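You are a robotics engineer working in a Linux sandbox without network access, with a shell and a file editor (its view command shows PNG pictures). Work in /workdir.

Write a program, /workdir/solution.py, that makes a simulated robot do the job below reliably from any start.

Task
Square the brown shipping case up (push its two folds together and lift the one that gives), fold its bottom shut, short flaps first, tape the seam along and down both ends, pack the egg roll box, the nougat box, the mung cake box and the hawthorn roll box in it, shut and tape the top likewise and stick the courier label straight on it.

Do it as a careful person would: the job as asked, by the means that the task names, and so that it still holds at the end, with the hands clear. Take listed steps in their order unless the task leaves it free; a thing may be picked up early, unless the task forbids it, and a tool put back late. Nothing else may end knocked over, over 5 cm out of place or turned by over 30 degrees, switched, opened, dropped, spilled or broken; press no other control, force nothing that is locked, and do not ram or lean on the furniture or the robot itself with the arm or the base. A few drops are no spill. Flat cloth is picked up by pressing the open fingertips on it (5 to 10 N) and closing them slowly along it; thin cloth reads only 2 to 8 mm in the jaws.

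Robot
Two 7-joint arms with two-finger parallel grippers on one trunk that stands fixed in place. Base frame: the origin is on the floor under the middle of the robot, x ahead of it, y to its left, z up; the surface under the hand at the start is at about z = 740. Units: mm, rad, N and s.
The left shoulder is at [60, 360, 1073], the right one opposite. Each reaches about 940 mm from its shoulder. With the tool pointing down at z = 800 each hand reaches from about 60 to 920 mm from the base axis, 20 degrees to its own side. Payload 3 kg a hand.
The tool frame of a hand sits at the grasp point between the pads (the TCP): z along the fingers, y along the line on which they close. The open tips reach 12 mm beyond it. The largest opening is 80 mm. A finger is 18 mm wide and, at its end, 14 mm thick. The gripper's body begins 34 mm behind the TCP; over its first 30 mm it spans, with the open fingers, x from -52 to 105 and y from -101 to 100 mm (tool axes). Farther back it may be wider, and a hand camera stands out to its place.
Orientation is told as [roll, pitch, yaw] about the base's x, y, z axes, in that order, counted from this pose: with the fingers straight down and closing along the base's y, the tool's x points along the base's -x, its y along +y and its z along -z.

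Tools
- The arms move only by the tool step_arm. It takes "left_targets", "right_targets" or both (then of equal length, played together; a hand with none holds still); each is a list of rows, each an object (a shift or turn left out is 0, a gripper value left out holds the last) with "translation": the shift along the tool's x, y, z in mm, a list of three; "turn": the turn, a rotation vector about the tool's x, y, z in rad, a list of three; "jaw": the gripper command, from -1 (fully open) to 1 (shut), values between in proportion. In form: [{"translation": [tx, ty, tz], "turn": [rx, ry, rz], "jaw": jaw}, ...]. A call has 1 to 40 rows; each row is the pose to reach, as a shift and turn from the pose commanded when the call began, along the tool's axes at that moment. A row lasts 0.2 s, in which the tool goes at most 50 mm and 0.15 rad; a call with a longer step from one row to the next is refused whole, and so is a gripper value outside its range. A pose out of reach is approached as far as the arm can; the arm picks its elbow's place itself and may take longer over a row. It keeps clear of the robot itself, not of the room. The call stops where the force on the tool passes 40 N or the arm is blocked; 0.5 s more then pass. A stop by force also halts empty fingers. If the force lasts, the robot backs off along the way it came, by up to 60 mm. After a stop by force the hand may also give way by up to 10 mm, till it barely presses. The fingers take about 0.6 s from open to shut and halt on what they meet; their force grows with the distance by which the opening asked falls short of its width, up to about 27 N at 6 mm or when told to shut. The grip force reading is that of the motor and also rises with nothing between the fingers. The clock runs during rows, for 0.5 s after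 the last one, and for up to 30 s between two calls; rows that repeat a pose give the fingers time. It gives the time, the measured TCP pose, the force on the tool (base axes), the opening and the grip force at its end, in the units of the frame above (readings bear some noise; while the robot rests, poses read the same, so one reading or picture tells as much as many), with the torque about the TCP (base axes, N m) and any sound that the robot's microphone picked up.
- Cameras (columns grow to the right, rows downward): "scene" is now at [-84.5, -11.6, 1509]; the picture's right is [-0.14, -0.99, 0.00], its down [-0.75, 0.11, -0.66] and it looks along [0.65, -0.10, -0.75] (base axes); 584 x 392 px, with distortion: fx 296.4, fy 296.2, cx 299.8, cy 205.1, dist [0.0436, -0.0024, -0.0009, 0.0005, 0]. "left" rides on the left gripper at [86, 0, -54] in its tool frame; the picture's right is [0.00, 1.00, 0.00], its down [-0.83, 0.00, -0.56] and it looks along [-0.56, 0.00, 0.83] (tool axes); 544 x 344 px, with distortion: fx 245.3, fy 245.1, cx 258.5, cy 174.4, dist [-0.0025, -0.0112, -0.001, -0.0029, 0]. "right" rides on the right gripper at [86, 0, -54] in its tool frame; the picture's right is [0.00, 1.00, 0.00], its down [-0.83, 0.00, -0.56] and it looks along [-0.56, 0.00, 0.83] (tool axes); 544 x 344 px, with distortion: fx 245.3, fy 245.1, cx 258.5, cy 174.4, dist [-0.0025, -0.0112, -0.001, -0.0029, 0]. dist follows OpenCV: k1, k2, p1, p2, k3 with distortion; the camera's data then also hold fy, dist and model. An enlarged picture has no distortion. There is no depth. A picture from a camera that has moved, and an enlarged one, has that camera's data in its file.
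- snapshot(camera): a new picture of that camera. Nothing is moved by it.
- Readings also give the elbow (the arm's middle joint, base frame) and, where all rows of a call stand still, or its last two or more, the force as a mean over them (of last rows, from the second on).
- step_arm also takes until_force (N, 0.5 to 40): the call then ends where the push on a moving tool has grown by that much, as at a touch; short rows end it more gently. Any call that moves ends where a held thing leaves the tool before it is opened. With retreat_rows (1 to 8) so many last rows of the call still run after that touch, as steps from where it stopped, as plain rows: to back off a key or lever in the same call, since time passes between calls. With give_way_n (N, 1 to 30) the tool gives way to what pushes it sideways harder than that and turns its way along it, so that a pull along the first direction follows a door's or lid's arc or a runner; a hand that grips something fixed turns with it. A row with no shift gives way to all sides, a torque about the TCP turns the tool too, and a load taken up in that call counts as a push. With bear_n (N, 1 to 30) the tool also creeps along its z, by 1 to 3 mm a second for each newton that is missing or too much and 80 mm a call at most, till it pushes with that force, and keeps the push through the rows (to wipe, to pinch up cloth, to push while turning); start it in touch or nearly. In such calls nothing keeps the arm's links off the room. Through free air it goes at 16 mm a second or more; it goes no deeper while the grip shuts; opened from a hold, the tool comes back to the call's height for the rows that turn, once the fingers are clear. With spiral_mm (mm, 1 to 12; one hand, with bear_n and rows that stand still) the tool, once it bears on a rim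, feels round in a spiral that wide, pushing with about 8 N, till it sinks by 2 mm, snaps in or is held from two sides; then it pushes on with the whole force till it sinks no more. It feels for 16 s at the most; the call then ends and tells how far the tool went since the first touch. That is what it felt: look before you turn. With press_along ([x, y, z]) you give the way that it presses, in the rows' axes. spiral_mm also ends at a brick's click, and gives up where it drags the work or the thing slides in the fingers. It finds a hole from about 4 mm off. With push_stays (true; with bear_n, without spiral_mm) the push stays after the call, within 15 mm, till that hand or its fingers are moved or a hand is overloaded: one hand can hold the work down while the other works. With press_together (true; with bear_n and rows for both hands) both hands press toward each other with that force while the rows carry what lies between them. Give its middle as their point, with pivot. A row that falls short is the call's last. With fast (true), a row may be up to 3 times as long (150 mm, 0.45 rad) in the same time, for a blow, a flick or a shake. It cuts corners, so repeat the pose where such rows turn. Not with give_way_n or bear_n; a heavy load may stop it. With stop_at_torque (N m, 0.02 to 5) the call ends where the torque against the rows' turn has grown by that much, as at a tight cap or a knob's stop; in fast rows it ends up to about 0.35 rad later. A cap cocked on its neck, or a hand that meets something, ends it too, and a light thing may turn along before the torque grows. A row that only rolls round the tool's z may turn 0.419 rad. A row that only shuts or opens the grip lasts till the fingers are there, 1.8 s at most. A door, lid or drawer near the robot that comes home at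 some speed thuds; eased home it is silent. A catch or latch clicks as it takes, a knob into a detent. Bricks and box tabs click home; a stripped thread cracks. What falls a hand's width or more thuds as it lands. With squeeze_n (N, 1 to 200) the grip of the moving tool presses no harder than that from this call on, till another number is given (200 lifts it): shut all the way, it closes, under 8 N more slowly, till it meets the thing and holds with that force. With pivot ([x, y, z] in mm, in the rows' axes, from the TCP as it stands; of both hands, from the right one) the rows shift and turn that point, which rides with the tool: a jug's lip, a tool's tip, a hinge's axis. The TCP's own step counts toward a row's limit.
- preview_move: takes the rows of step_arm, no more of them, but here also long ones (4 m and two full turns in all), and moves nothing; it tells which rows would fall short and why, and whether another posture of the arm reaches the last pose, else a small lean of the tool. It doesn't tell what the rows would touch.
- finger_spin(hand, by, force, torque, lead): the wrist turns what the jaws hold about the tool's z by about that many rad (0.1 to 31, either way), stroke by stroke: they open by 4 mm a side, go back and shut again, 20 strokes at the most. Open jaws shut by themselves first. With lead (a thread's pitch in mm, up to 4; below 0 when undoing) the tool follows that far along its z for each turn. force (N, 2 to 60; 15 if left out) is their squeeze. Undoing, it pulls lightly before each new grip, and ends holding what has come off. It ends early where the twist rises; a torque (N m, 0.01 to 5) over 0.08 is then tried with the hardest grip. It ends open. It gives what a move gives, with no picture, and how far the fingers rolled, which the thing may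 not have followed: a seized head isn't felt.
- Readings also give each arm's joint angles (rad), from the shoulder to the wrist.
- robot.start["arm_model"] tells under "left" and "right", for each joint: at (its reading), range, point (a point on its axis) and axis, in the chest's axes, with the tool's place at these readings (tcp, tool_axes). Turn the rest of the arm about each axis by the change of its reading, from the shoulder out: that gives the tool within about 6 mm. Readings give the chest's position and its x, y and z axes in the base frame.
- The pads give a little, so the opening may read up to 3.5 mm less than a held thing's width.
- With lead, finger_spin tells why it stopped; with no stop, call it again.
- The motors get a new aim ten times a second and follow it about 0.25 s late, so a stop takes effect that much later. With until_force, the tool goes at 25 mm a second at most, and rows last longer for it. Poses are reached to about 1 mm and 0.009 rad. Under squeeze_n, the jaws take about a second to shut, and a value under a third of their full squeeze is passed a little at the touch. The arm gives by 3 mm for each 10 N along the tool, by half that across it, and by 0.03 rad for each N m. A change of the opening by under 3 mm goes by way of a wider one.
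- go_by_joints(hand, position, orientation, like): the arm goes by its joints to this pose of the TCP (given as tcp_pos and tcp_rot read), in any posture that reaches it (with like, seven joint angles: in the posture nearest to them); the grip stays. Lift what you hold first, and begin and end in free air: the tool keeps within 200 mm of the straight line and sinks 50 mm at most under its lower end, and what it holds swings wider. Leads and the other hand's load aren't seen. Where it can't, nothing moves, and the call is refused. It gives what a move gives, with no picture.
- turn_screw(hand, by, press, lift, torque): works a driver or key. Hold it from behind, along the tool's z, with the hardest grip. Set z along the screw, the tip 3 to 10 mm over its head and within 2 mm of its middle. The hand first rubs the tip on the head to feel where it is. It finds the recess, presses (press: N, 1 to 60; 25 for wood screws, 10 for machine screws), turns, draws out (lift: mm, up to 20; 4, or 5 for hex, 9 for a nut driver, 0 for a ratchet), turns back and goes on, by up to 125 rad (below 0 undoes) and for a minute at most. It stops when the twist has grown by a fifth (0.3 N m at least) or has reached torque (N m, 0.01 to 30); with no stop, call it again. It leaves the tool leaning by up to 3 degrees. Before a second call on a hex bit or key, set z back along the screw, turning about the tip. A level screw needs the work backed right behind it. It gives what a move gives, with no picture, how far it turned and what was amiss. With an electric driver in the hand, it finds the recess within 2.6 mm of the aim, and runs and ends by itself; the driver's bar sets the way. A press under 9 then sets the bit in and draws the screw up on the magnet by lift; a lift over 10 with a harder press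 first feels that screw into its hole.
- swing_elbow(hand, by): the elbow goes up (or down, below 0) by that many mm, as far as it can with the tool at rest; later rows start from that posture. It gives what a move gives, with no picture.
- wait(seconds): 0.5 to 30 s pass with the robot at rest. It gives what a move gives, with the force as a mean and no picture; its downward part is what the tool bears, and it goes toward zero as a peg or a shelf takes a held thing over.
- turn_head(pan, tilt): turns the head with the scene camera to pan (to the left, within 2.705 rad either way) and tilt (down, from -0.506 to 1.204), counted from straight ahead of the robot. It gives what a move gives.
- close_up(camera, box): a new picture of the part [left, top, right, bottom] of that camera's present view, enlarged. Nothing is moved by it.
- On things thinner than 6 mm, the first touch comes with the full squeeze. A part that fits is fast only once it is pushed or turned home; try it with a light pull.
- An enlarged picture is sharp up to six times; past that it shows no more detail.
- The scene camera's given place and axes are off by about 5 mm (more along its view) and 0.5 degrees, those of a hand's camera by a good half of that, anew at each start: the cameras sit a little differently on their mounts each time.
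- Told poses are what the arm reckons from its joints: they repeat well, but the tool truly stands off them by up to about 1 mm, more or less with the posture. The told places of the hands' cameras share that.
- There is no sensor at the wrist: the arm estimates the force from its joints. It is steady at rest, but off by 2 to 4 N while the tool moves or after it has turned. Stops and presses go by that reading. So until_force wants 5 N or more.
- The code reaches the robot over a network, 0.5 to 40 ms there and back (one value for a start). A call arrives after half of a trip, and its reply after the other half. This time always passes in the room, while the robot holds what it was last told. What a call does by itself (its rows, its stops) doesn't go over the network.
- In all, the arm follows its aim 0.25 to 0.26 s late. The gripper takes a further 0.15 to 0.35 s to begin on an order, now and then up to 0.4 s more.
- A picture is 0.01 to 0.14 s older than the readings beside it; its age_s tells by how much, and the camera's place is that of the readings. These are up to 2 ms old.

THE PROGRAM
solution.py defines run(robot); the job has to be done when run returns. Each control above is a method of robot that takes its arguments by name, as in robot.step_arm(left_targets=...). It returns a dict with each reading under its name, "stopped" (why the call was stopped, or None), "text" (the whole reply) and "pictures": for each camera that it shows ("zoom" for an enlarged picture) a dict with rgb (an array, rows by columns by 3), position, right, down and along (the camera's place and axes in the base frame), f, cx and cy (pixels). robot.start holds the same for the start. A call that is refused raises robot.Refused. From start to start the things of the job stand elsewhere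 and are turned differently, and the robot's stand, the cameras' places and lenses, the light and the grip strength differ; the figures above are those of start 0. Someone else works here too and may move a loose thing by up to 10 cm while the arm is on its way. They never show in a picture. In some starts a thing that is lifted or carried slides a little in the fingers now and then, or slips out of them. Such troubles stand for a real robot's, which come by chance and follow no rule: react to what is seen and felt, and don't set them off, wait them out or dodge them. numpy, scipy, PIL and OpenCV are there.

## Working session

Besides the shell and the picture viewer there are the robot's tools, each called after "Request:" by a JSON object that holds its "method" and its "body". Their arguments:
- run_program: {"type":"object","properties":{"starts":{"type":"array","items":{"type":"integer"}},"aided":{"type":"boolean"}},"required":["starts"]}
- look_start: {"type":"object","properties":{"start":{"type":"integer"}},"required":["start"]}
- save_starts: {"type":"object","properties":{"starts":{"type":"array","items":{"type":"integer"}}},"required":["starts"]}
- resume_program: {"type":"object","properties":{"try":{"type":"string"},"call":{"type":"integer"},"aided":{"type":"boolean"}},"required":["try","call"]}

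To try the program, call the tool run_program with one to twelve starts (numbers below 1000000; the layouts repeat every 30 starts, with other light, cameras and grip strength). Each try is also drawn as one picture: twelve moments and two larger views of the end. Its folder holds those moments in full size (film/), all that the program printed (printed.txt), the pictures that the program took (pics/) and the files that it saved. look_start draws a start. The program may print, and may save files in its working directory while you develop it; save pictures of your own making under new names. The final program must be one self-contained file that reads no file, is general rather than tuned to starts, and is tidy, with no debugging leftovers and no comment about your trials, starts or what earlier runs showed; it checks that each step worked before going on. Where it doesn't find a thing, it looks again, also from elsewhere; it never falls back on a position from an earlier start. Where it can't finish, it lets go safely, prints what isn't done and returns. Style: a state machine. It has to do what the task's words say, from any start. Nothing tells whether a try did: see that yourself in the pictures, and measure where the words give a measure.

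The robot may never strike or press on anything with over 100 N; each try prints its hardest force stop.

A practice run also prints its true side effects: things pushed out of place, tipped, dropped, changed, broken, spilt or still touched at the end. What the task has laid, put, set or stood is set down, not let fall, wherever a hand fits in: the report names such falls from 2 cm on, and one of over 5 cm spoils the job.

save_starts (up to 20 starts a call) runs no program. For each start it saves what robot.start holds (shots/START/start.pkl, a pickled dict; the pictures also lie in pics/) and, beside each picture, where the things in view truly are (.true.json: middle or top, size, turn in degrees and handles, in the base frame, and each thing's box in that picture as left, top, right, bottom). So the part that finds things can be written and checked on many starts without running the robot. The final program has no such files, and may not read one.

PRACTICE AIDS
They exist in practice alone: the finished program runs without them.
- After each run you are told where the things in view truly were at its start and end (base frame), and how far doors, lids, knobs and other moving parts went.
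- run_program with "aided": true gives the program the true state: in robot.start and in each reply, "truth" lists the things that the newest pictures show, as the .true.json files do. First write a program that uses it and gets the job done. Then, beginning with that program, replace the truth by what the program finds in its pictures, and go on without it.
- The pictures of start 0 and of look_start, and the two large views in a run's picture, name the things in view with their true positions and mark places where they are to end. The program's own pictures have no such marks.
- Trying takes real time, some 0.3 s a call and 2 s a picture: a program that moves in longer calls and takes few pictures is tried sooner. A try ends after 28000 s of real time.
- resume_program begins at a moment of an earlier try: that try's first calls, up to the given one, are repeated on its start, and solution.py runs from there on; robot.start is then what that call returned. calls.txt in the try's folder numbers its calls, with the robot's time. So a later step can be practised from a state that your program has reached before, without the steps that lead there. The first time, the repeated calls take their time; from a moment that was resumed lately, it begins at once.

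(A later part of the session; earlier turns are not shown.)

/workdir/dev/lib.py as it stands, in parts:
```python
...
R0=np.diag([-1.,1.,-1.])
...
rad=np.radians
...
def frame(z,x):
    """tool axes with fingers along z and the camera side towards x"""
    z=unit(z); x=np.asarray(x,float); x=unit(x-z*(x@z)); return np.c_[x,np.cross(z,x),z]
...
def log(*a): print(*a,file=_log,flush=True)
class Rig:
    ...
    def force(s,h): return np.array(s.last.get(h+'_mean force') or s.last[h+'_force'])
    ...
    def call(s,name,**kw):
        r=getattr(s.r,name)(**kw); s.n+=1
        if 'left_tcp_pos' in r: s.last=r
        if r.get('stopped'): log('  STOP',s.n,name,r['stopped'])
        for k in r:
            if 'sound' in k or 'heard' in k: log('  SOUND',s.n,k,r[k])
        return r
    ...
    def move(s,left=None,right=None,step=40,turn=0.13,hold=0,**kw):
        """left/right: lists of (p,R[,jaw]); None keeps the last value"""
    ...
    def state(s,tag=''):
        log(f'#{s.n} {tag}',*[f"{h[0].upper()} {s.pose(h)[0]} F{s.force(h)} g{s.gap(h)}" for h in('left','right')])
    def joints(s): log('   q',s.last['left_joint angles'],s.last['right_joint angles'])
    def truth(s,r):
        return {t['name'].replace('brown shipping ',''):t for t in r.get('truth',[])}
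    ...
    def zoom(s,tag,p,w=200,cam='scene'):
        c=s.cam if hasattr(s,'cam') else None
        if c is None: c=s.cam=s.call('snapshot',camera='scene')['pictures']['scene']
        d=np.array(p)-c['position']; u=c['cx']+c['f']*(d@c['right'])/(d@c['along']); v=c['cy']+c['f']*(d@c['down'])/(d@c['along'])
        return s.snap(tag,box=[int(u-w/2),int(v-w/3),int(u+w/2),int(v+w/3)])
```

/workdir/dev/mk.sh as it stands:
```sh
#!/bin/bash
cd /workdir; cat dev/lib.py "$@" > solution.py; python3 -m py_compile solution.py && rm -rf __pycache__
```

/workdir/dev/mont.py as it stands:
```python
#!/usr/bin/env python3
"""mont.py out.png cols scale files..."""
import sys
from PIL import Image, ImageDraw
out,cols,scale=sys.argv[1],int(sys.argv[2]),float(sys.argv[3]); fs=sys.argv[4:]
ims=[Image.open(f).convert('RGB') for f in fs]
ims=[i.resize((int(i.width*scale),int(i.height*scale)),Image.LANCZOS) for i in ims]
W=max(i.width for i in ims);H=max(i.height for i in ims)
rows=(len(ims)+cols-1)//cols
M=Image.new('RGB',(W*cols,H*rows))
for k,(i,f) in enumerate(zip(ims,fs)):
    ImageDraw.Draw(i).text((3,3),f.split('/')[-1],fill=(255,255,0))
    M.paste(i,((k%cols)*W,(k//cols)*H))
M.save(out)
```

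```bash
cd /workdir; cat > dev/show.sh <<'E'
#!/bin/bash
# show.sh [cols] [scale] [glob] : latest run's log + montage /tmp/a.png
cd /workdir; d=$(ls -d runs/*/ | sort -V | tail -1); f=$(find $d -name log.txt | head -1); dd=$(dirname $f)
echo $d; grep -v "^left_\|^right_\|^chest\|^head" $f | cut -c1-230; tail -5 $d/printed.txt
ls $dd/${3:-v*}.png >/dev/null 2>&1 && dev/mont.py /tmp/a.png ${1:-3} ${2:-0.9} $dd/${3:-v*}.png
E
chmod +x dev/show.sh; dev/show.sh 3 0.9; ls runs/006_start0
```

```text
runs/006_start0/
[ 0.3 -1.   0. ] [ 1.   0.3 -0. ] [ 414.7 -108.3  740. ] [ 475.3 -319.7  740. ] [ 516.7 -463.9  740. ]
   q [-0.051, 0.616, 1.047, 2.433, 0.85, -0.309, -1.435] [-0.185, 0.401, -0.265, 2.115, 0.595, 1.162, -2.691]
  STOP 2 step_arm stopped in row 3 (right hand): the force on the tool passed its limit at 43 N (the readings are from after the stop); the commanded pose is now the measured one
  resync left err 20.1 0.007
  resync right err 31.2 0.072
  STOP 3 step_arm stopped in row 10 (left hand): the force on the tool changed by as much as was asked; the commanded pose now lies on the row's line, as far along as the tool got
  resync left err 15.4 0.007
#3 L table L [406.  -78.7 755.4] F[ 0.   0.5 -0.1] g50.0 R [ 535.  -498.1  800.2] F[-3.7 -3.7  8.2] g50.0
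time_s: 7.5
left joints allow a turn about the tool's z of: [3.84, -3.665]
stops so far: 1, the hardest at 43 N
stopped in row 10 (left hand): the force on the tool changed by as much as was asked; the commanded pose now lies on the row's line, as far along as the tool got
  STOP 4 step_arm stopped in row 2 (right hand): the force on the tool changed by as much as was asked; the commanded pose now lies on the row's line, as far along as the tool got
  resync right err 61.6 0.074
#4 R table L [405.9 -78.7 755.6] F[-0.6  0.1  0. ] g50.0 R [ 534.9 -498.3  800.5] F[-2.   0.5  3.1] g50.0
  STOP 5 step_arm stopped in row 3 (right hand): the force on the tool passed its limit at 40 N (the readings are from after the stop); the commanded pose is now the measured one
  resync left err 0.4 0.007
  resync right err 3.0 0.02
#7 down L [406.3 -79.7 756.6] F[-0.2  0.2 -0.3] g50.0 R [ 527.6 -494.   802.6] F[ 1.7  2.8 10.7] g50.0
     case [445.0, -214.0, 742.0] -74.0 0 bBf=0 btf=0 bw=178 fBf=0 ftf=0 lBf=0 ltf=0 lw=2
#8 stop L [410.8 -96.6 757.4] F[ 0.3  0.2 -1.4] g50.0 R [ 527.7 -493.9  802.8] F[0.5 0.4 2. ] g50.0
#10 touch L [410.9 -96.8 757.3] F[ 1.2  0.8 -2. ] g50.0 R [ 514.3 -454.4  802.3] F[ 0.2 -1.3 -0.8] g50.0
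     case [445.0, -214.0, 742.0] -74.0 0 bBf=0 btf=0 bw=178 fBf=0 ftf=0 lBf=0 ltf=0 lw=2
off [-2.8  9.6 62. ]
#12 t12 L [410.8 -96.7 757.3] F[ 0.5 -1.2 -1.4] g50.0 R [ 512.7 -447.5  833.4] F[-0.2  0.5 -0.8] g50.0
     case [445.0, -214.0, 742.0] -74.0 0 bBf=0 btf=0 bw=178 fBf=0 ftf=0 lBf=0 ltf=0 lw=2
#14 t30 L [410.8 -96.7 757.3] F[-0.4 -0.8 -0.4] g50.0 R [ 507.8 -431.7  876.8] F[-0.3 -1.2 -1.4] g50.0
     case [445.0, -214.0, 742.0] -74.0 0 bBf=0 btf=0 bw=178 fBf=0 ftf=0 lBf=0 ltf=0 lw=2
#16 t60 L [410.8 -96.8 757.3] F[ 0.2 -0.9 -0.9] g50.0 R [ 493.2 -379.   932.6] F[-0.  -1.1  1. ] g50.0
     case [445.0, -214.0, 742.0] -74.0 0 bBf=0 btf=0 bw=178 fBf=0 ftf=0 lBf=0 ltf=0 lw=2
#18 t90 L [410.9 -96.7 757.3] F[ 0.6 -0.3 -0.5] g50.0 R [ 472.2 -306.9  953.3] F[ 0.3 -1.1 -0.7] g50.0
     case [445.0, -214.0, 742.0] -74.0 0 bBf=0 btf=0 bw=178 fBf=0 ftf=0 lBf=0 ltf=0 lw=2
#20 rel L [410.9 -96.7 757.3] F[ 0.2 -0.  -0.2] g50.0 R [ 513.2 -451.3  951.6] F[-0.6 -1.1 -0. ] g50.0
     case [445.0, -214.0, 742.0] -74.0 0 bBf=0 btf=0 bw=178 fBf=0 ftf=0 lBf=0 ltf=0 lw=2
#22 rel5 L [410.9 -96.7 757.3] F[ 0.2  0.1 -0.4] g50.0 R [ 513.2 -451.3  951.6] F[-0.6 -1.3  0.5] g50.0
     case [445.0, -214.0, 742.0] -74.0 0 bBf=0 btf=0 bw=178 fBf=0 ftf=0 lBf=0 ltf=0 lw=2
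calls.txt
film
film.png
log.txt
pics
printed.txt
solution.py
v01_down.png
v02_touch.png
v03_t12.png
v04_t30.png
v05_t60.png
v06_t90.png
v07_rel.png
v08_rel5.png
```

View /tmp/a.png

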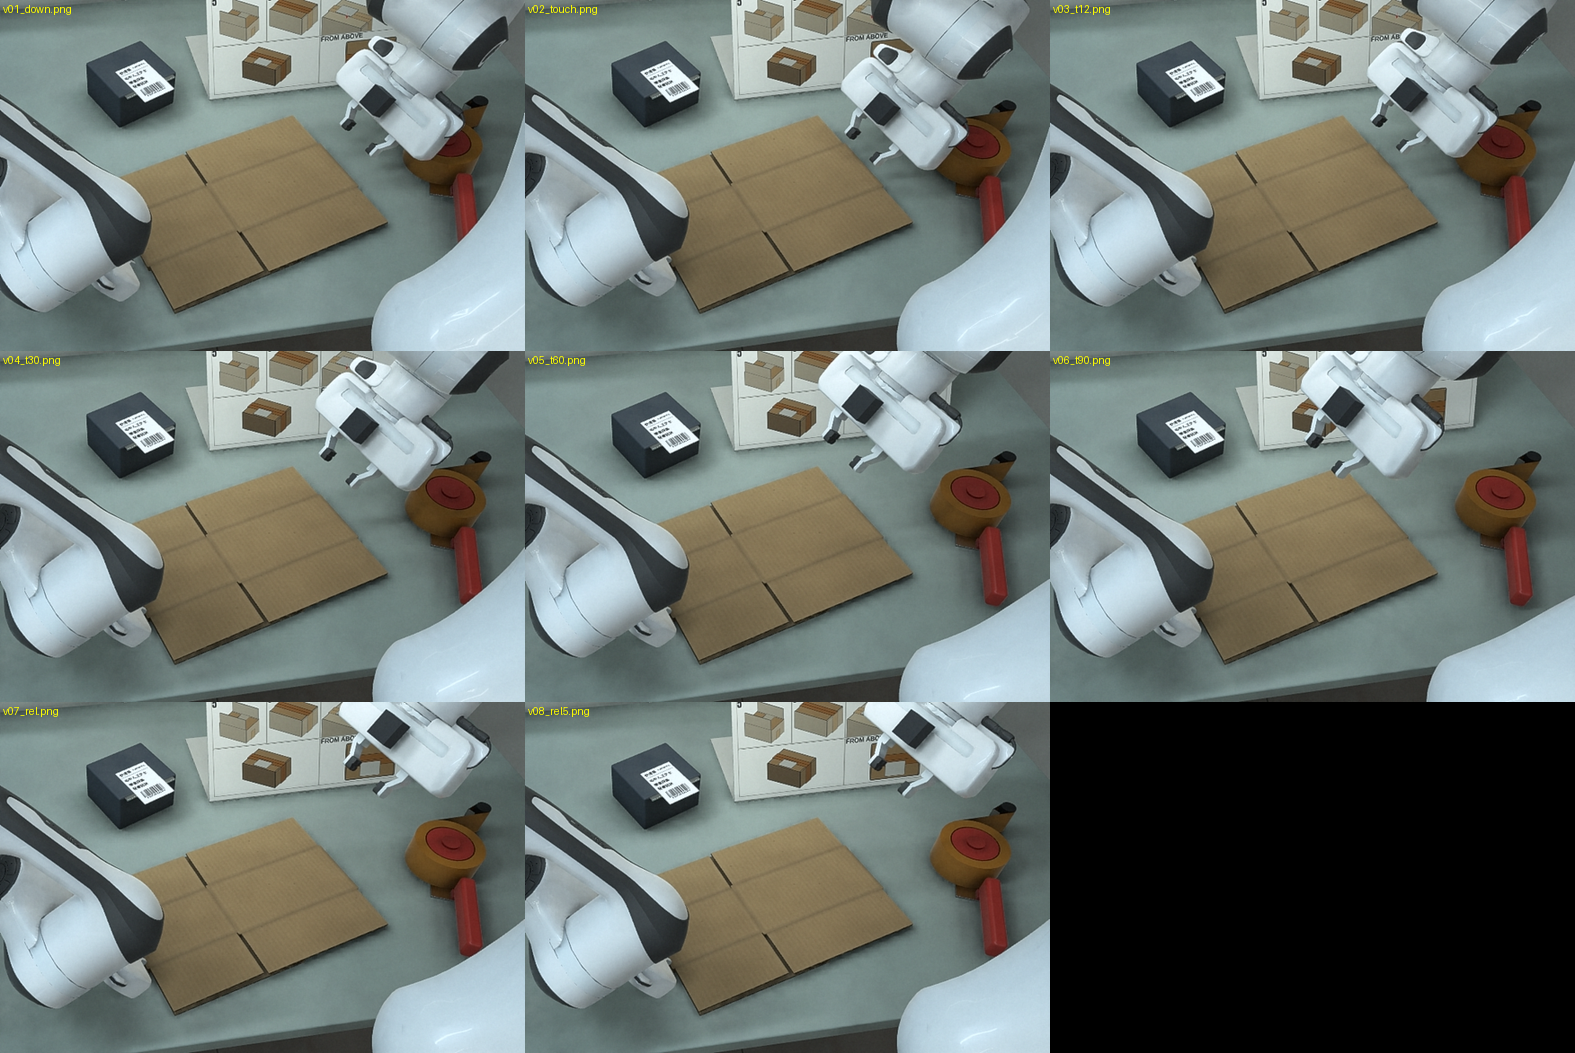

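```bash
cd /workdir; cat > dev/e1.py <<'E'
def cframe(T):
    c=T['case']; yaw=rad(c['yaw']); e=np.array([np.cos(yaw),np.sin(yaw),0]); f=np.cross(Z,e)
    return np.array([*c['centre'][:2],740.]),e,f
def run(robot):
    g=Rig(robot); T=g.truth(robot.start); O,e,f=cframe(T)
    M=O+75*e
    R=frame(-Z,-f)
    g.move(right=[(M+120*Z,R,80),(M+35*Z,R)])
    g.move(right=(M+10*Z,R),until_force=6,step=4); g.state('on')
    z=g.p['right'][2]
    g.move(right=([470,-215,z],R0),step=10,turn=.03,hold=1); g.state('dragged')
    g.move(right=([470,-215,z+200],R0))
    T=g.zoom('drag',M+50*Z,260); O,e,f=cframe(T)
    A=O-110*e; B=O+110*e; C=O+260*e
    tl=30;tr=15
    RL=frame(-Z*np.cos(rad(tl))+e*np.sin(rad(tl)),e)
    RR=frame(-Z*np.cos(rad(tr))-e*np.sin(rad(tr)),-e)
    g.move(left=(A-40*e+120*Z,RL,50),right=(C+30*e+120*Z,RR,50)); g.joints()
    g.move(left=(A-30*e+30*Z,RL),right=(C+30*e+30*Z,RR))
    r=g.move(left=(A-30*e,RL),until_force=5,step=5); g.state('L table')
    r=g.move(right=(C+30*e,RR),until_force=5,step=5); g.state('R table')
    zl=g.p['left'][2]+1.5; zr=g.p['right'][2]+1.5
    g.move(left=(A-30*e+(zl-740)*Z,RL),right=(C+30*e+(zr-740)*Z,RR),hold=2)
    g.move(left=(A-14*e+(zl-740)*Z,RL),hold=2); g.state('stop')
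    r=g.move(right=(C-10*e+(zr-740)*Z,RR),until_force=7,step=3); g.zoom('touch',B+50*Z,260)
    p=g.p['right']; off=p-C; log('off',off)
    for ths in [(2,4,6,8,10,12),(15,20,25,30),(40,50,60),(70,80,90)]:
        g.move(right=[(B+150*(e*np.cos(rad(t))+Z*np.sin(rad(t)))+off-e*min(t,10)*.3,RR) for t in ths],step=6,hold=2)
        g.zoom(f't{ths[-1]}',B+50*Z,260)
    g.move(right=(g.p['right']+150*e,RR),step=10,hold=5); g.zoom('rel',B+50*Z,260)
    g.call('wait',seconds=5); g.zoom('rel5',B+50*Z,260)
E
dev/mk.sh dev/e1.py
```

```text
(no output)
```

Request:
{"method": "run_program", "body": {"starts": [0], "aided": true}}

```text
start 0: the program ran to its end; ended at 46 s after 26 calls; force stops 1, the hardest at 40 N; side effects: none; picture: runs/007_start0/film.png
truly, at the start (base frame, mm): brown shipping case middle [445.0, -214.0, 742.0], turned -74.0 degrees; egg roll box middle [613.0, 237.0, 767.0], turned -82.0 degrees; brown shipping case inside top [402.0, -226.0, 818.0], turned -74.0 degrees; nougat box middle [530.0, 229.0, 763.0], turned -87.0 degrees; mung cake box middle [624.0, 119.0, 765.0], turned -88.0 degrees; hawthorn roll box middle [541.0, 111.0, 766.0], turned -83.0 degrees; courier label middle [695.0, -169.0, 815.0], turned -65.0 degrees; brown shipping case back wall middle [485.0, -358.0, 751.0], turned to 178.0 degrees (shut 90.0, open 0.0); brown shipping case back top flap middle [571.0, -334.0, 751.0], turned to 0.0 degrees (shut 90.0, open 0.0); brown shipping case back bottom flap middle [399.0, -382.0, 751.0], turned to 0.0 degrees (shut 90.0, open 0.0); green order tray middle [577.0, 174.0, 746.0], turned -175.0 degrees; brown shipping case front top flap middle [530.0, -190.0, 742.0], turned to 0.0 degrees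 (shut 90.0, open 0.0); brown shipping case left wall middle [435.0, -180.0, 748.0], turned to 2.0 degrees (shut 90.0, open 0.0); brown shipping case front bottom flap middle [359.0, -237.0, 742.0], turned to 0.0 degrees (shut 90.0, open 0.0); brown shipping case left top flap middle [517.0, -157.0, 748.0], turned to 0.0 degrees (shut 90.0, open 0.0); brown shipping case left bottom flap middle [354.0, -202.0, 748.0], turned to 0.0 degrees (shut 90.0, open 0.0)
truly, at the end (base frame, mm): brown shipping case middle [442.0, -198.0, 742.0], turned -74.0 degrees; egg roll box middle [613.0, 237.0, 767.0], turned -82.0 degrees; brown shipping case inside top [399.0, -210.0, 818.0], turned -74.0 degrees; nougat box middle [530.0, 229.0, 763.0], turned -87.0 degrees; mung cake box middle [624.0, 119.0, 765.0], turned -88.0 degrees; hawthorn roll box middle [541.0, 111.0, 766.0], turned -83.0 degrees; courier label middle [695.0, -169.0, 815.0], turned -65.0 degrees; brown shipping case left wall middle [432.0, -165.0, 748.0], turned to 2.0 degrees (shut 90.0, open 0.0); brown shipping case left top flap middle [514.0, -141.0, 748.0], turned to 0.0 degrees (shut 90.0, open 0.0); brown shipping case left bottom flap middle [350.0, -188.0, 748.0], turned to 0.0 degrees (shut 90.0, open 0.0); brown shipping case front top flap middle [527.0, -174.0, 742.0], turned to 0.1 degrees (shut 90.0, open 0.0); brown shipping case front bottom flap middle [356.0, -223.0, 742.0], turned to 0.0 degrees (shut 90.0, open 0.0); brown shipping case back wall middle [482.0, -343.0, 751.0], turned to 178.0 degrees (shut 90.0, open 0.0); brown shipping case back top flap middle [568.0, -318.0, 751.0], turned to 0.0 degrees (shut 90.0, open 0.0); brown shipping case back bottom flap middle [397.0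, -367.0, 751.0], turned to 0.0 degrees (shut 90.0, open 0.0); red tape gun middle [473.0, -618.0, 769.0], turned -21.0 degrees
truly, parts that move: brown shipping case back wall turns from 90 (shut) to 0 (open) degrees: 178 at the start, 178 to 178 on the way, 178 at the end; brown shipping case back top flap turns from 90 (shut) to 0 (open) degrees: 0 at the start, 0 to 0 on the way, 0 at the end; brown shipping case back bottom flap turns from 90 (shut) to 0 (open) degrees: 0 at the start, 0 to 0 on the way, 0 at the end; brown shipping case front top flap turns from 90 (shut) to 0 (open) degrees: 0 at the start, 0 to 0.1 on the way, 0.1 at the end; brown shipping case left wall turns from 90 (shut) to 0 (open) degrees: 2 at the start, 2 to 2 on the way, 2 at the end; brown shipping case front bottom flap turns from 90 (shut) to 0 (open) degrees: 0 at the start, 0 to 0 on the way, 0 at the end; brown shipping case left top flap turns from 90 (shut) to 0 (open) degrees: 0 at the start, 0 to 0 on the way, 0 at the end; brown shipping case left bottom flap turns from 90 (shut) to 0 (open) degrees: 0 at the start, 0 to 0 on the way, 0 at the end
```

```bash
cd /workdir; dev/show.sh 3 0.9
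```

```text
runs/007_start0/
  STOP 2 step_arm stopped in row 5 (right hand): the force on the tool changed by as much as was asked; the commanded pose now lies on the row's line, as far along as the tool got
  resync right err 15.2 0.005
#2 on L [ 530.3  118.2 1034.6] F[0.  0.1 0.2] g79.9 R [ 466.  -286.2  765.2] F[ 0.8 -1.7  0.3] g79.9
#3 dragged L [ 530.3  118.3 1034.5] F[ 0.5 -0.1  2. ] g79.9 R [ 469.8 -214.9  765.1] F[ 0.3 -1.6 -2.6] g79.9
#6 drag L [ 530.6  118.2 1034.3] F[ 1.7 -0.7  1.2] g79.9 R [ 468.5 -214.9  964. ] F[ 1.  -1.9 -1.6] g79.9
     case [444.0, -207.0, 742.0] -74.0 0 bBf=0 btf=0 bw=178 fBf=0 ftf=0 lBf=0 ltf=0 lw=2
   q [0.497, 0.365, 0.517, 2.323, 1.463, -0.003, 1.33] [-0.005, 0.251, -0.304, 2.344, 0.435, 0.754, 0.635]
  STOP 9 step_arm stopped in row 5 (left hand): the force on the tool passed its limit at 40 N (the readings are from after the stop); the commanded pose is now the measured one
  resync left err 15.6 0.002
#9 L table L [405.1 -73.3 755.6] F[-0.4 -1.6  1.6] g50.0 R [ 524.8 -485.5  769.7] F[ 3.   2.9 -3.8] g50.0
  STOP 10 step_arm stopped in row 5 (right hand): the force on the tool changed by as much as was asked; the commanded pose now lies on the row's line, as far along as the tool got
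  resync right err 14.1 0.004
#10 R table L [405.1 -73.2 755.7] F[-0.6 -1.9  0.2] g50.0 R [ 524.1 -485.1  754.1] F[0.9 0.9 1.5] g50.1
#12 stop L [410.  -87.8 757. ] F[-0.6 -0.5  0.3] g50.0 R [ 524.2 -485.8  755.8] F[-0.1 -0.8  1.2] g50.0
  STOP 13 step_arm stopped in row 12 (right hand): the force on the tool changed by as much as was asked; the commanded pose now lies on the row's line, as far along as the tool got
  resync right err 12.3 0.004
#14 touch L [410.1 -86.4 758.1] F[-0.9  0.2  1.9] g50.0 R [ 517.2 -458.8  756.7] F[ 0.7  0.  -0.2] g50.0
     case [441.0, -198.0, 742.0] -74.0 0 bBf=0 btf=0 bw=178 fBf=0 ftf=0 lBf=0 ltf=0 lw=2
off [ 1.5 -1.9 16.7]
#16 t12 L [410.  -86.3 758.1] F[-0.9  0.4  1.7] g50.0 R [ 515.1 -453.   786.9] F[-0.2  0.5 -1.1] g50.0
     case [441.0, -198.0, 742.0] -74.0 0 bBf=0 btf=0 bw=178 fBf=0 ftf=0 lBf=0 ltf=0 lw=2
#18 t30 L [410.  -86.4 758. ] F[-0.  -0.1  1.3] g50.0 R [ 511.3 -436.8  830.6] F[ 0.2  0.5 -0.3] g50.0
     case [441.0, -198.0, 742.0] -74.0 0 bBf=0 btf=0 bw=178 fBf=0 ftf=0 lBf=0 ltf=0 lw=2
#20 t60 L [410.  -86.4 758. ] F[-0.3 -0.5  1.9] g50.0 R [ 495.7 -384.8  886.2] F[ 0.5 -1.  -1.1] g50.0
     case [441.0, -198.0, 742.0] -74.0 0 bBf=0 btf=0 bw=178 fBf=0 ftf=0 lBf=0 ltf=0 lw=2
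#22 t90 L [410.  -86.4 757.8] F[-0.3 -0.1  1.3] g50.0 R [ 475.3 -312.4  906.5] F[ 1.   1.6 -0.1] g50.0
     case [441.0, -198.0, 742.0] -74.0 0 bBf=0 btf=0 bw=178 fBf=0 ftf=0 lBf=0 ltf=0 lw=2
#24 rel L [410.  -86.4 757.7] F[-0.6 -0.5 -0.8] g50.0 R [ 516.  -456.9  906.1] F[0.9 1.1 0.2] g50.0
     case [442.0, -198.0, 742.0] -74.0 0 bBf=0 btf=0 bw=178 fBf=0 ftf=0 lBf=0 ltf=0 lw=2
#26 rel5 L [410.  -86.5 757.8] F[-0.4 -0.7 -0.2] g50.0 R [ 516.  -456.9  906.1] F[0.9 1.1 0.5] g50.0
     case [442.0, -198.0, 742.0] -74.0 0 bBf=0 btf=0 bw=178 fBf=0 ftf=0 lBf=0 ltf=0 lw=2
```

View /tmp/a.png

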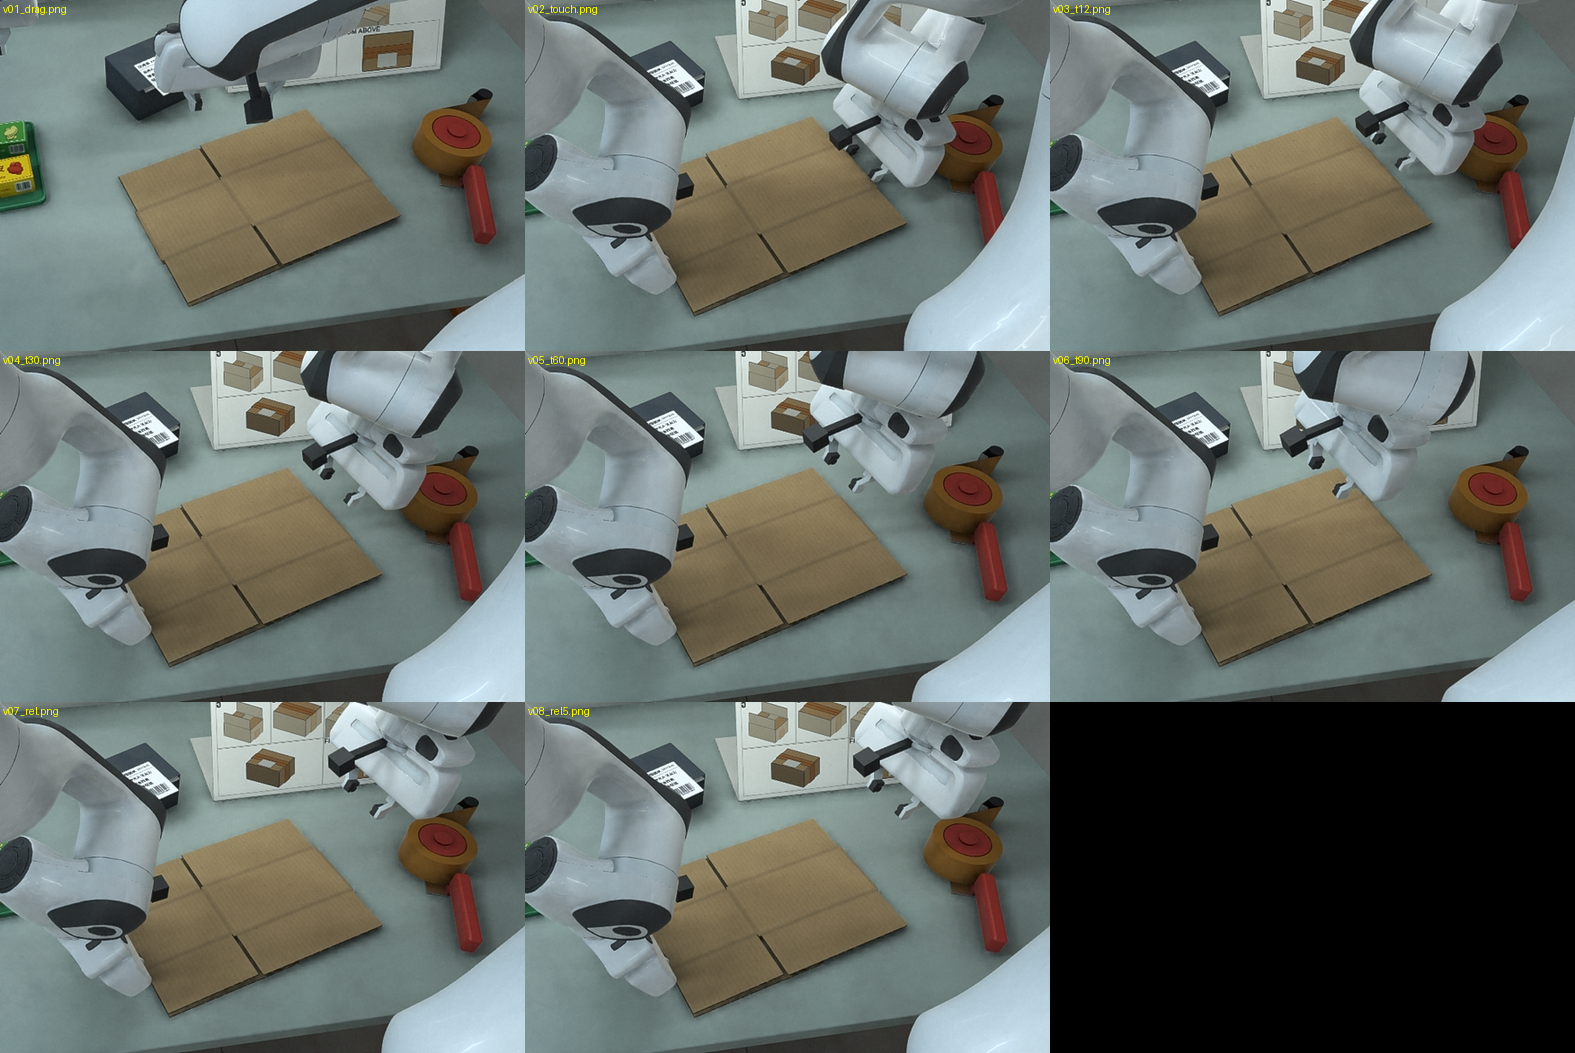

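```bash
cd /workdir; cat > dev/e1.py <<'E'
def cframe(T):
    c=T['case']; yaw=rad(c['yaw']); e=np.array([np.cos(yaw),np.sin(yaw),0]); f=np.cross(Z,e)
    return np.array([*c['centre'][:2],740.]),e,f
def run(robot):
    g=Rig(robot); T=g.truth(robot.start); O,e,f=cframe(T)
    M=O+75*e
    R=frame(-Z,-f)
    g.move(right=[(M+120*Z,R,80),(M+35*Z,R)])
    g.move(right=(M+10*Z,R),until_force=5,step=2); g.state('on')
    z=g.p['right'][2]-3
    g.move(right=([M[0],M[1],z],R),hold=3); g.state('pressed')
    g.move(right=([470,-215,z],R0),step=10,turn=.03,hold=2); g.state('dragged')
    g.move(right=([470,-215,z+200],R0))
    T=g.zoom('drag',M+50*Z,260); O,e,f=cframe(T)
    A=O-110*e; B=O+110*e; C=O+260*e
    tl=30;tr=15
    RL=frame(-Z*np.cos(rad(tl))+e*np.sin(rad(tl)),e)
    RR=frame(-Z*np.cos(rad(tr))-e*np.sin(rad(tr)),-e)
    g.move(left=(A-40*e+120*Z,RL,50),right=(C+30*e+120*Z,RR,50)); g.joints()
    g.move(left=(A-30*e+22*Z,RL),right=(C+30*e+22*Z,RR))
    r=g.move(left=(A-30*e,RL),until_force=5,step=2); g.state('L table')
    r=g.move(right=(C+30*e,RR),until_force=5,step=2); g.state('R table')
    zl=g.p['left'][2]+1; zr=g.p['right'][2]+1
    g.move(left=(A-30*e+(zl-740)*Z,RL),right=(C+30*e+(zr-740)*Z,RR),hold=2)
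    g.move(left=(A-14*e+(zl-740)*Z,RL),hold=2); g.state('stop')
    r=g.move(right=(C-10*e+(zr-740)*Z,RR),until_force=7,step=2); g.state('touch')
    g.move(right=(g.p['right']-4*e,RR),hold=3); g.zoom('touch',B+50*Z,260)
    p=g.p['right']; off=p-C; log('off',off)
    for ths in [(2,4,6,8,10,12),(15,20,25,30),(40,50,60),(70,80,90)]:
        g.move(right=[(B+150*(e*np.cos(rad(t))+Z*np.sin(rad(t)))+off-e*min(t,10)*.3-Z*min(t/2,20),RR) for t in ths],step=6,hold=2)
        g.zoom(f't{ths[-1]}',B+50*Z,260)
    g.move(right=(g.p['right']+150*e,RR),step=10,hold=5); g.zoom('rel',B+50*Z,260)
    g.call('wait',seconds=5); g.zoom('rel5',B+50*Z,260)
E
dev/mk.sh dev/e1.py
```

```text
(no output)
```

Request:
{"method": "run_program", "body": {"starts": [0], "aided": true}}

```text
start 0: the program ran to its end; ended at 49 s after 28 calls; force stops 1, the hardest at 42 N; side effects: order left is still touched; picture: runs/008_start0/film.png
truly, at the start (base frame, mm): brown shipping case middle [445.0, -214.0, 742.0], turned -74.0 degrees; egg roll box middle [613.0, 237.0, 767.0], turned -82.0 degrees; brown shipping case inside top [402.0, -226.0, 818.0], turned -74.0 degrees; nougat box middle [530.0, 229.0, 763.0], turned -87.0 degrees; mung cake box middle [624.0, 119.0, 765.0], turned -88.0 degrees; hawthorn roll box middle [541.0, 111.0, 766.0], turned -83.0 degrees; courier label middle [695.0, -169.0, 815.0], turned -65.0 degrees; brown shipping case back wall middle [485.0, -358.0, 751.0], turned to 178.0 degrees (shut 90.0, open 0.0); brown shipping case back top flap middle [571.0, -334.0, 751.0], turned to 0.0 degrees (shut 90.0, open 0.0); brown shipping case back bottom flap middle [399.0, -382.0, 751.0], turned to 0.0 degrees (shut 90.0,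 open 0.0); green order tray middle [577.0, 174.0, 746.0], turned -175.0 degrees; brown shipping case front top flap middle [530.0, -190.0, 742.0], turned to 0.0 degrees (shut 90.0, open 0.0); brown shipping case left wall middle [435.0, -180.0, 748.0], turned to 2.0 degrees (shut 90.0, open 0.0); brown shipping case front bottom flap middle [359.0, -237.0, 742.0], turned to 0.0 degrees (shut 90.0, open 0.0); brown shipping case left top flap middle [517.0, -157.0, 748.0], turned to 0.0 degrees (shut 90.0, open 0.0); brown shipping case left bottom flap middle [354.0, -202.0, 748.0], turned to 0.0 degrees (shut 90.0, open 0.0)
truly, at the end (base frame, mm): brown shipping case middle [472.0, -111.0, 742.0], turned -89.0 degrees; egg roll box middle [613.0, 237.0, 767.0], turned -82.0 degrees; brown shipping case inside top [427.0, -112.0, 818.0], turned -89.0 degrees; nougat box middle [530.0, 229.0, 763.0], turned -87.0 degrees; mung cake box middle [624.0, 119.0, 765.0], turned -88.0 degrees; hawthorn roll box middle [541.0, 111.0, 766.0], turned -83.0 degrees; courier label middle [695.0, -169.0, 815.0], turned -65.0 degrees; brown shipping case left wall middle [471.0, -76.0, 748.0], turned to 2.0 degrees (shut 90.0, open 0.0); brown shipping case left bottom flap middle [386.0, -77.0, 748.0], turned to 0.0 degrees (shut 90.0, open 0.0); brown shipping case left top flap middle [556.0, -75.0, 748.0], turned to 0.0 degrees (shut 90.0, open 0.0); brown shipping case front bottom flap middle [383.0, -112.0, 742.0], turned to 0.0 degrees (shut 90.0, open 0.0); brown shipping case front top flap middle [560.0, -110.0, 742.0], turned to 0.0 degrees (shut 90.0, open 0.0); brown shipping case back wall middle [473.0, -261.0, 751.0], turned to 178.0 degrees (shut 90.0, open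 0.0); green order tray middle [577.0, 174.0, 746.0], turned -175.0 degrees; brown shipping case back bottom flap middle [384.0, -262.0, 751.0], turned to 0.2 degrees (shut 90.0, open 0.0); brown shipping case back top flap middle [562.0, -260.0, 751.0], turned to 0.2 degrees (shut 90.0, open 0.0)
truly, parts that move: brown shipping case back wall turns from 90 (shut) to 0 (open) degrees: 178 at the start, 178 to 178 on the way, 178 at the end; brown shipping case back top flap turns from 90 (shut) to 0 (open) degrees: 0 at the start, 0 to 0.2 on the way, 0.2 at the end; brown shipping case back bottom flap turns from 90 (shut) to 0 (open) degrees: 0 at the start, 0 to 0.2 on the way, 0.2 at the end; brown shipping case front top flap turns from 90 (shut) to 0 (open) degrees: 0 at the start, 0 to 0.1 on the way, 0 at the end; brown shipping case left wall turns from 90 (shut) to 0 (open) degrees: 2 at the start, 2 to 2 on the way, 2 at the end; brown shipping case front bottom flap turns from 90 (shut) to 0 (open) degrees: 0 at the start, 0 to 0.1 on the way, 0 at the end; brown shipping case left top flap turns from 90 (shut) to 0 (open) degrees: 0 at the start, 0 to 0 on the way, 0 at the end; brown shipping case left bottom flap turns from 90 (shut) to 0 (open) degrees: 0 at the start, 0 to 0 on the way, 0 at the end
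```

```bash
cd /workdir; dev/show.sh 4 0.7
```

```text
runs/008_start0/
  STOP 2 step_arm stopped in row 7 (right hand): the force on the tool changed by as much as was asked; the commanded pose now lies on the row's line, as far along as the tool got
  resync right err 15.2 0.004
#2 on L [ 530.3  118.2 1034.5] F[ 0.8 -0.2  0.9] g79.9 R [ 465.9 -286.3  765.2] F[ 2.  -1.6 -0.9] g79.9
#3 pressed L [ 530.2  118.3 1034.6] F[ 1.  -0.1  1.1] g79.9 R [ 466.2 -286.3  765. ] F[-1.4 -1.8  5.9] g79.9
#4 dragged L [ 530.2  118.4 1034.6] F[ 0.9 -0.7  1.4] g79.9 R [ 471.  -215.2  764.8] F[ 1.8 -4.5  8.2] g79.9
#7 drag L [ 530.6  118.2 1034.3] F[ 0.5 -0.2  0.1] g79.9 R [ 470.8 -215.   961.9] F[ 1.7 -1.7 -1.7] g79.9
     case [468.0, -145.0, 742.0] -89.0 0 bBf=0 btf=0 bw=178 fBf=0 ftf=0 lBf=0 ltf=0 lw=2
   q [0.424, 0.302, 0.3, 2.354, 1.147, 0.332, 1.216] [0.045, 0.089, -0.265, 2.594, 0.522, 0.595, 0.887]
  STOP 10 step_arm stopped in row 5 (left hand): the force on the tool changed by as much as was asked; the commanded pose now lies on the row's line, as far along as the tool got
  resync left err 15.3 0.001
#10 L table L [465.5  -4.9 755.3] F[-0.2  0.5 -0.8] g50.0 R [ 472.7 -434.9  761.5] F[ 4.8  4.8 -3.9] g50.0
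  STOP 11 step_arm stopped in row 6 (right hand): the force on the tool changed by as much as was asked; the commanded pose now lies on the row's line, as far along as the tool got
  resync right err 14.3 0.008
#11 R table L [465.5  -5.1 755.3] F[ 0.  -1.1 -0.7] g50.0 R [ 472.5 -434.6  754.3] F[-0.9 -2.   2.5] g49.8
#13 stop L [465.7 -21.  756.2] F[ 0.3  2.2 -1.1] g50.0 R [ 473.3 -435.7  755.6] F[-1.2 -2.3 -0.1] g50.0
  STOP 14 step_arm stopped in row 18 (right hand): the force on the tool changed by as much as was asked; the commanded pose now lies on the row's line, as far along as the tool got
  resync right err 13.2 0.006
#14 touch L [465.9 -18.8 757.3] F[0.4 1.6 0.1] g50.0 R [ 472.6 -408.1  756.3] F[ 0.5 -0.4  1.2] g50.0
#16 touch L [466.  -17.6 757.5] F[-0.3  3.9  0.6] g50.1 R [ 472.7 -405.1  755.7] F[-0.  -2.2  0.7] g50.0
     case [470.0, -133.0, 742.0] -89.0 0 bBf=0 btf=0 bw=178 fBf=0 ftf=0 lBf=0 ltf=0 lw=2 rBf=-0
off [-0.   0.9 16.3]
#18 t12 L [466.6 -15.4 758.1] F[-1.2  9.9  3.5] g50.0 R [ 472.6 -401.1  781.1] F[ 1.2 -8.5 -2. ] g50.0
     case [470.0, -131.0, 749.0] -89.0 4 bBf=0 btf=0 bw=178 fBf=0 ftf=0 lBf=0 ltf=0 lw=2 rBf=-0
#20 t30 L [467.9 -10.3 758.6] F[-2.  20.8  6.2] g50.1 R [ 473.1 -389.5  817.8] F[  1.2 -22.4   4.1] g50.0
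     case [471.0, -123.0, 760.0] -89.0 10 bBf=0 btf=0 bw=178 fBf=0 ftf=0 lBf=0 ltf=0 lw=2 rBf=-0
  STOP 21 step_arm stopped in row 7 (right hand): the force on the tool passed its limit at 42 N (the readings are from after the stop); the commanded pose is now the measured one
  resync right err 51.6 0.02
#22 t60 L [469.1  -5.5 762.5] F[-2.   3.4  4.8] g49.8 R [ 473.3 -372.3  843.4] F[ 0.2  0.1 -0.1] g50.0
     case [471.0, -111.0, 742.0] -89.0 0 bBf=0 btf=0 bw=178 fBf=0 ftf=0 lBf=0 ltf=0 lw=2
#24 t90 L [469.3  -5.5 762.5] F[-2.1  2.1  2.1] g49.8 R [ 470.1 -252.3  886.5] F[-0.5  0.5  0.3] g50.0
     case [471.0, -111.0, 742.0] -89.0 0 bBf=0 btf=0 bw=178 fBf=0 ftf=0 lBf=0 ltf=0 lw=2
#26 rel L [469.4  -5.6 762.5] F[-1.1  1.1  3.5] g49.8 R [ 472.4 -402.6  885.7] F[0.  2.4 1.2] g50.0
     case [472.0, -111.0, 742.0] -89.0 0 bBf=0 btf=0 bw=178 fBf=0 ftf=0 lBf=0 ltf=0 lw=2
#28 rel5 L [469.4  -5.6 762.5] F[-1.   1.2  3.6] g49.8 R [ 472.4 -402.5  885.7] F[-0.9  2.7  0.8] g50.0
     case [472.0, -111.0, 742.0] -89.0 0 bBf=0 btf=0 bw=178 fBf=0 ftf=0 lBf=0 ltf=0 lw=2
```

View /tmp/a.png

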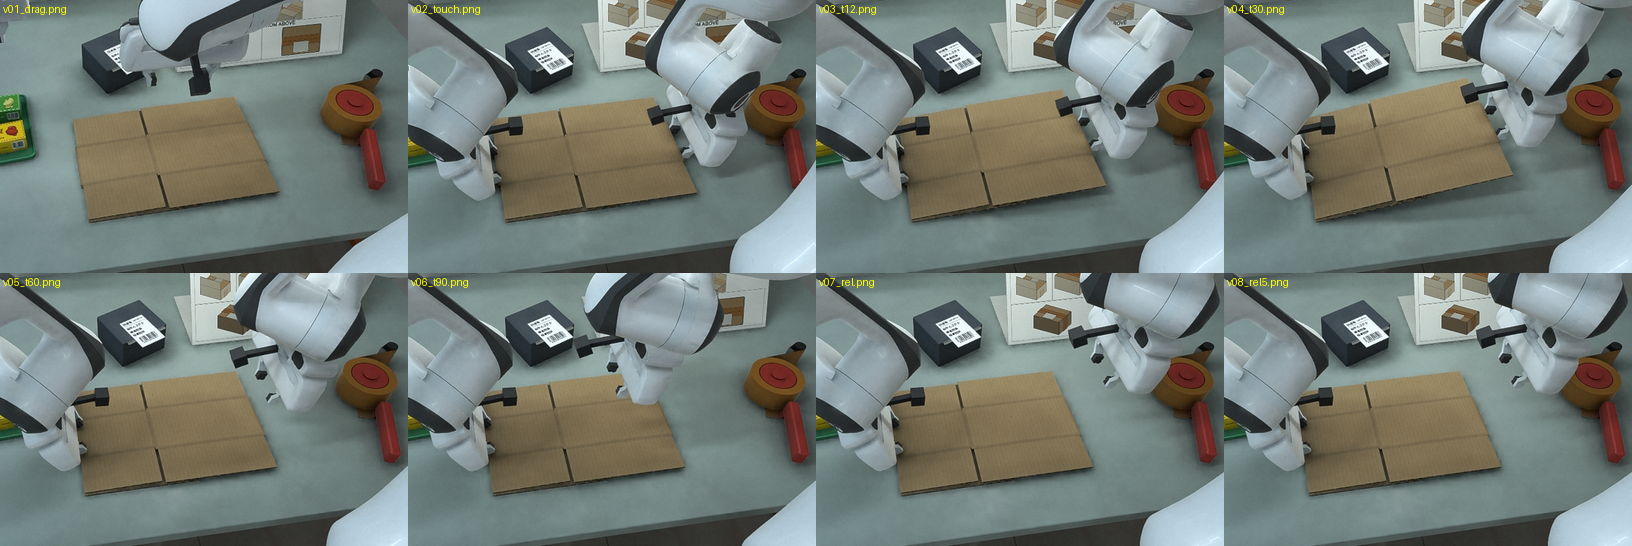

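```bash
cd /workdir
cat > dev/e2.py <<'E'
def cframe(T):
    c=T['case']; yaw=rad(c['yaw']); e=np.array([np.cos(yaw),np.sin(yaw),0]); f=np.cross(Z,e)
    return np.array([*c['centre'][:2],740.]),e,f
def tilt(d,t): return frame(-Z*np.cos(rad(t))+d*np.sin(rad(t)),d)
def run(robot):
    g=Rig(robot)
    T=g.zoom('s',[470,-215,790],260)
    for tl,tr,hl,hr in [(0,0,1,1),(6,6,1,7),(-6,-6,1,1),(6,-6,1,1)]:
        O,e,f=cframe(T); A=O-110*e; B=O+110*e; C=O+260*e
        log('==',tl,tr,hl,hr)
        RL=tilt(e,tl); RR=tilt(-e,tr)
        g.move(left=(A-25*e+80*Z,RL,40),right=(C+25*e+80*Z,RR,40))
        zl=13+hl; zr=13+hr
        g.move(left=(A-25*e+zl*Z,RL),right=(C+25*e+zr*Z,RR),step=15,hold=2); g.state('down')
        g.move(left=(A-10*e+zl*Z,RL),right=(C+10*e+zr*Z,RR),step=5,hold=2)
        for k in range(12):
            g.move(left=(g.p['left']+1.5*e,RL),right=(g.p['right']-1.5*e,RR),hold=3)
            F=g.force('right')@e; log('   cmd',g.p['left'],g.p['right']); g.state(f'k{k}')
            if F>27: break
        T=g.zoom('sq',B+50*Z,260)
        g.move(right=[(g.p['right']+8*Z-.5*e,RR)],step=2,hold=3); T=g.zoom('lift',B+50*Z,260)
        g.move(right=[(g.p['right']+8*Z-1.5*e,RR)],step=2,hold=3); T=g.zoom('lift2',B+50*Z,260)
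        if T['case left wall']['now']>4: return
        g.move(right=[(g.p['right']-16*Z,RR)],step=4)
        g.move(left=[(g.p['left']-25*e,RL),(g.p['left']-25*e+60*Z,RL)],right=[(g.p['right']+25*e,RR),(g.p['right']+25*e+60*Z,RR)],step=10)
        T=g.zoom('back',B+50*Z,260)
E
dev/mk.sh dev/e2.py
```

```text
(no output)
```

Request:
{"method": "resume_program", "body": {"try": "runs/008_start0", "call": 5, "aided": true}}

```text
start 0: the program ran to its end; ended at 34 s after 19 calls; force stops 0; side effects: order is still touched; order right is still touched; order back is still touched; order left is still touched; picture: runs/009_start0/film.png
truly, at the start (base frame, mm): brown shipping case middle [445.0, -214.0, 742.0], turned -74.0 degrees; egg roll box middle [613.0, 237.0, 767.0], turned -82.0 degrees; brown shipping case inside top [402.0, -226.0, 818.0], turned -74.0 degrees; nougat box middle [530.0, 229.0, 763.0], turned -87.0 degrees; mung cake box middle [624.0, 119.0, 765.0], turned -88.0 degrees; hawthorn roll box middle [541.0, 111.0, 766.0], turned -83.0 degrees; courier label middle [695.0, -169.0, 815.0], turned -65.0 degrees; brown shipping case back wall middle [485.0, -358.0, 751.0], turned to 178.0 degrees (shut 90.0, open 0.0); brown shipping case back top flap middle [571.0, -334.0, 751.0], turned to 0.0 degrees (shut 90.0, open 0.0); brown shipping case back bottom flap middle [399.0, -382.0, 751.0], turned to 0.0 degrees (shut 90.0, open 0.0); green order tray middle [577.0, 174.0, 746.0], turned -175.0 degrees; brown shipping case front top flap middle [530.0, -190.0, 742.0], turned to 0.0 degrees (shut 90.0, open 0.0); brown shipping case left wall middle [435.0, -180.0, 748.0], turned to 2.0 degrees (shut 90.0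, open 0.0); brown shipping case front bottom flap middle [359.0, -237.0, 742.0], turned to 0.0 degrees (shut 90.0, open 0.0); brown shipping case left top flap middle [517.0, -157.0, 748.0], turned to 0.0 degrees (shut 90.0, open 0.0); brown shipping case left bottom flap middle [354.0, -202.0, 748.0], turned to 0.0 degrees (shut 90.0, open 0.0)
truly, at the end (base frame, mm): brown shipping case middle [470.0, -143.0, 742.0], turned -89.0 degrees; egg roll box middle [613.0, 237.0, 767.0], turned -82.0 degrees; brown shipping case inside top [425.0, -144.0, 818.0], turned -89.0 degrees; nougat box middle [530.0, 229.0, 763.0], turned -87.0 degrees; mung cake box middle [624.0, 119.0, 765.0], turned -88.0 degrees; hawthorn roll box middle [541.0, 111.0, 766.0], turned -83.0 degrees; courier label middle [695.0, -169.0, 815.0], turned -65.0 degrees; brown shipping case left wall middle [469.0, -107.0, 757.0], turned to 8.6 degrees (shut 90.0, open 0.0); brown shipping case left top flap middle [554.0, -106.0, 757.0], turned to 0.0 degrees (shut 90.0, open 0.0); brown shipping case left bottom flap middle [385.0, -109.0, 757.0], turned to 0.0 degrees (shut 90.0, open 0.0); brown shipping case right bottom flap middle [388.0, -329.0, 753.0], turned to -0.0 degrees (shut 90.0, open 0.0); brown shipping case back wall middle [472.0, -292.0, 768.0], turned to 171.4 degrees (shut 90.0, open 0.0); brown shipping case back bottom flap middle [383.0, -293.0, 768.0], turned to 0.0 degrees (shut 90.0, open 0.0); brown shipping case front top flap middle [559.0, -142.0, 742.0], turned to 0.0 degrees (shut 90.0, open 0.0); brown shipping case front bottom flap middle [381.0, -145.0, 742.0], turned to 0.1 degrees (shut 90.0, open 0.0); brown shipping case back top flap middle [561.0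, -290.0, 768.0], turned to 0.0 degrees (shut 90.0, open 0.0)
truly, parts that move: brown shipping case back wall turns from 90 (shut) to 0 (open) degrees: 178 at the start, 171.4 to 178 on the way, 171.4 at the end; brown shipping case back top flap turns from 90 (shut) to 0 (open) degrees: 0 at the start, 0 to 0 on the way, 0 at the end; brown shipping case back bottom flap turns from 90 (shut) to 0 (open) degrees: 0 at the start, 0 to 0 on the way, 0 at the end; brown shipping case front top flap turns from 90 (shut) to 0 (open) degrees: 0 at the start, 0 to 0.1 on the way, 0 at the end; brown shipping case left wall turns from 90 (shut) to 0 (open) degrees: 2 at the start, 2 to 8.6 on the way, 8.6 at the end; brown shipping case front bottom flap turns from 90 (shut) to 0 (open) degrees: 0 at the start, 0 to 0.1 on the way, 0.1 at the end; brown shipping case left top flap turns from 90 (shut) to 0 (open) degrees: 0 at the start, 0 to 0 on the way, 0 at the end; brown shipping case left bottom flap turns from 90 (shut) to 0 (open) degrees: 0 at the start, 0 to 0 on the way, 0 at the end
```

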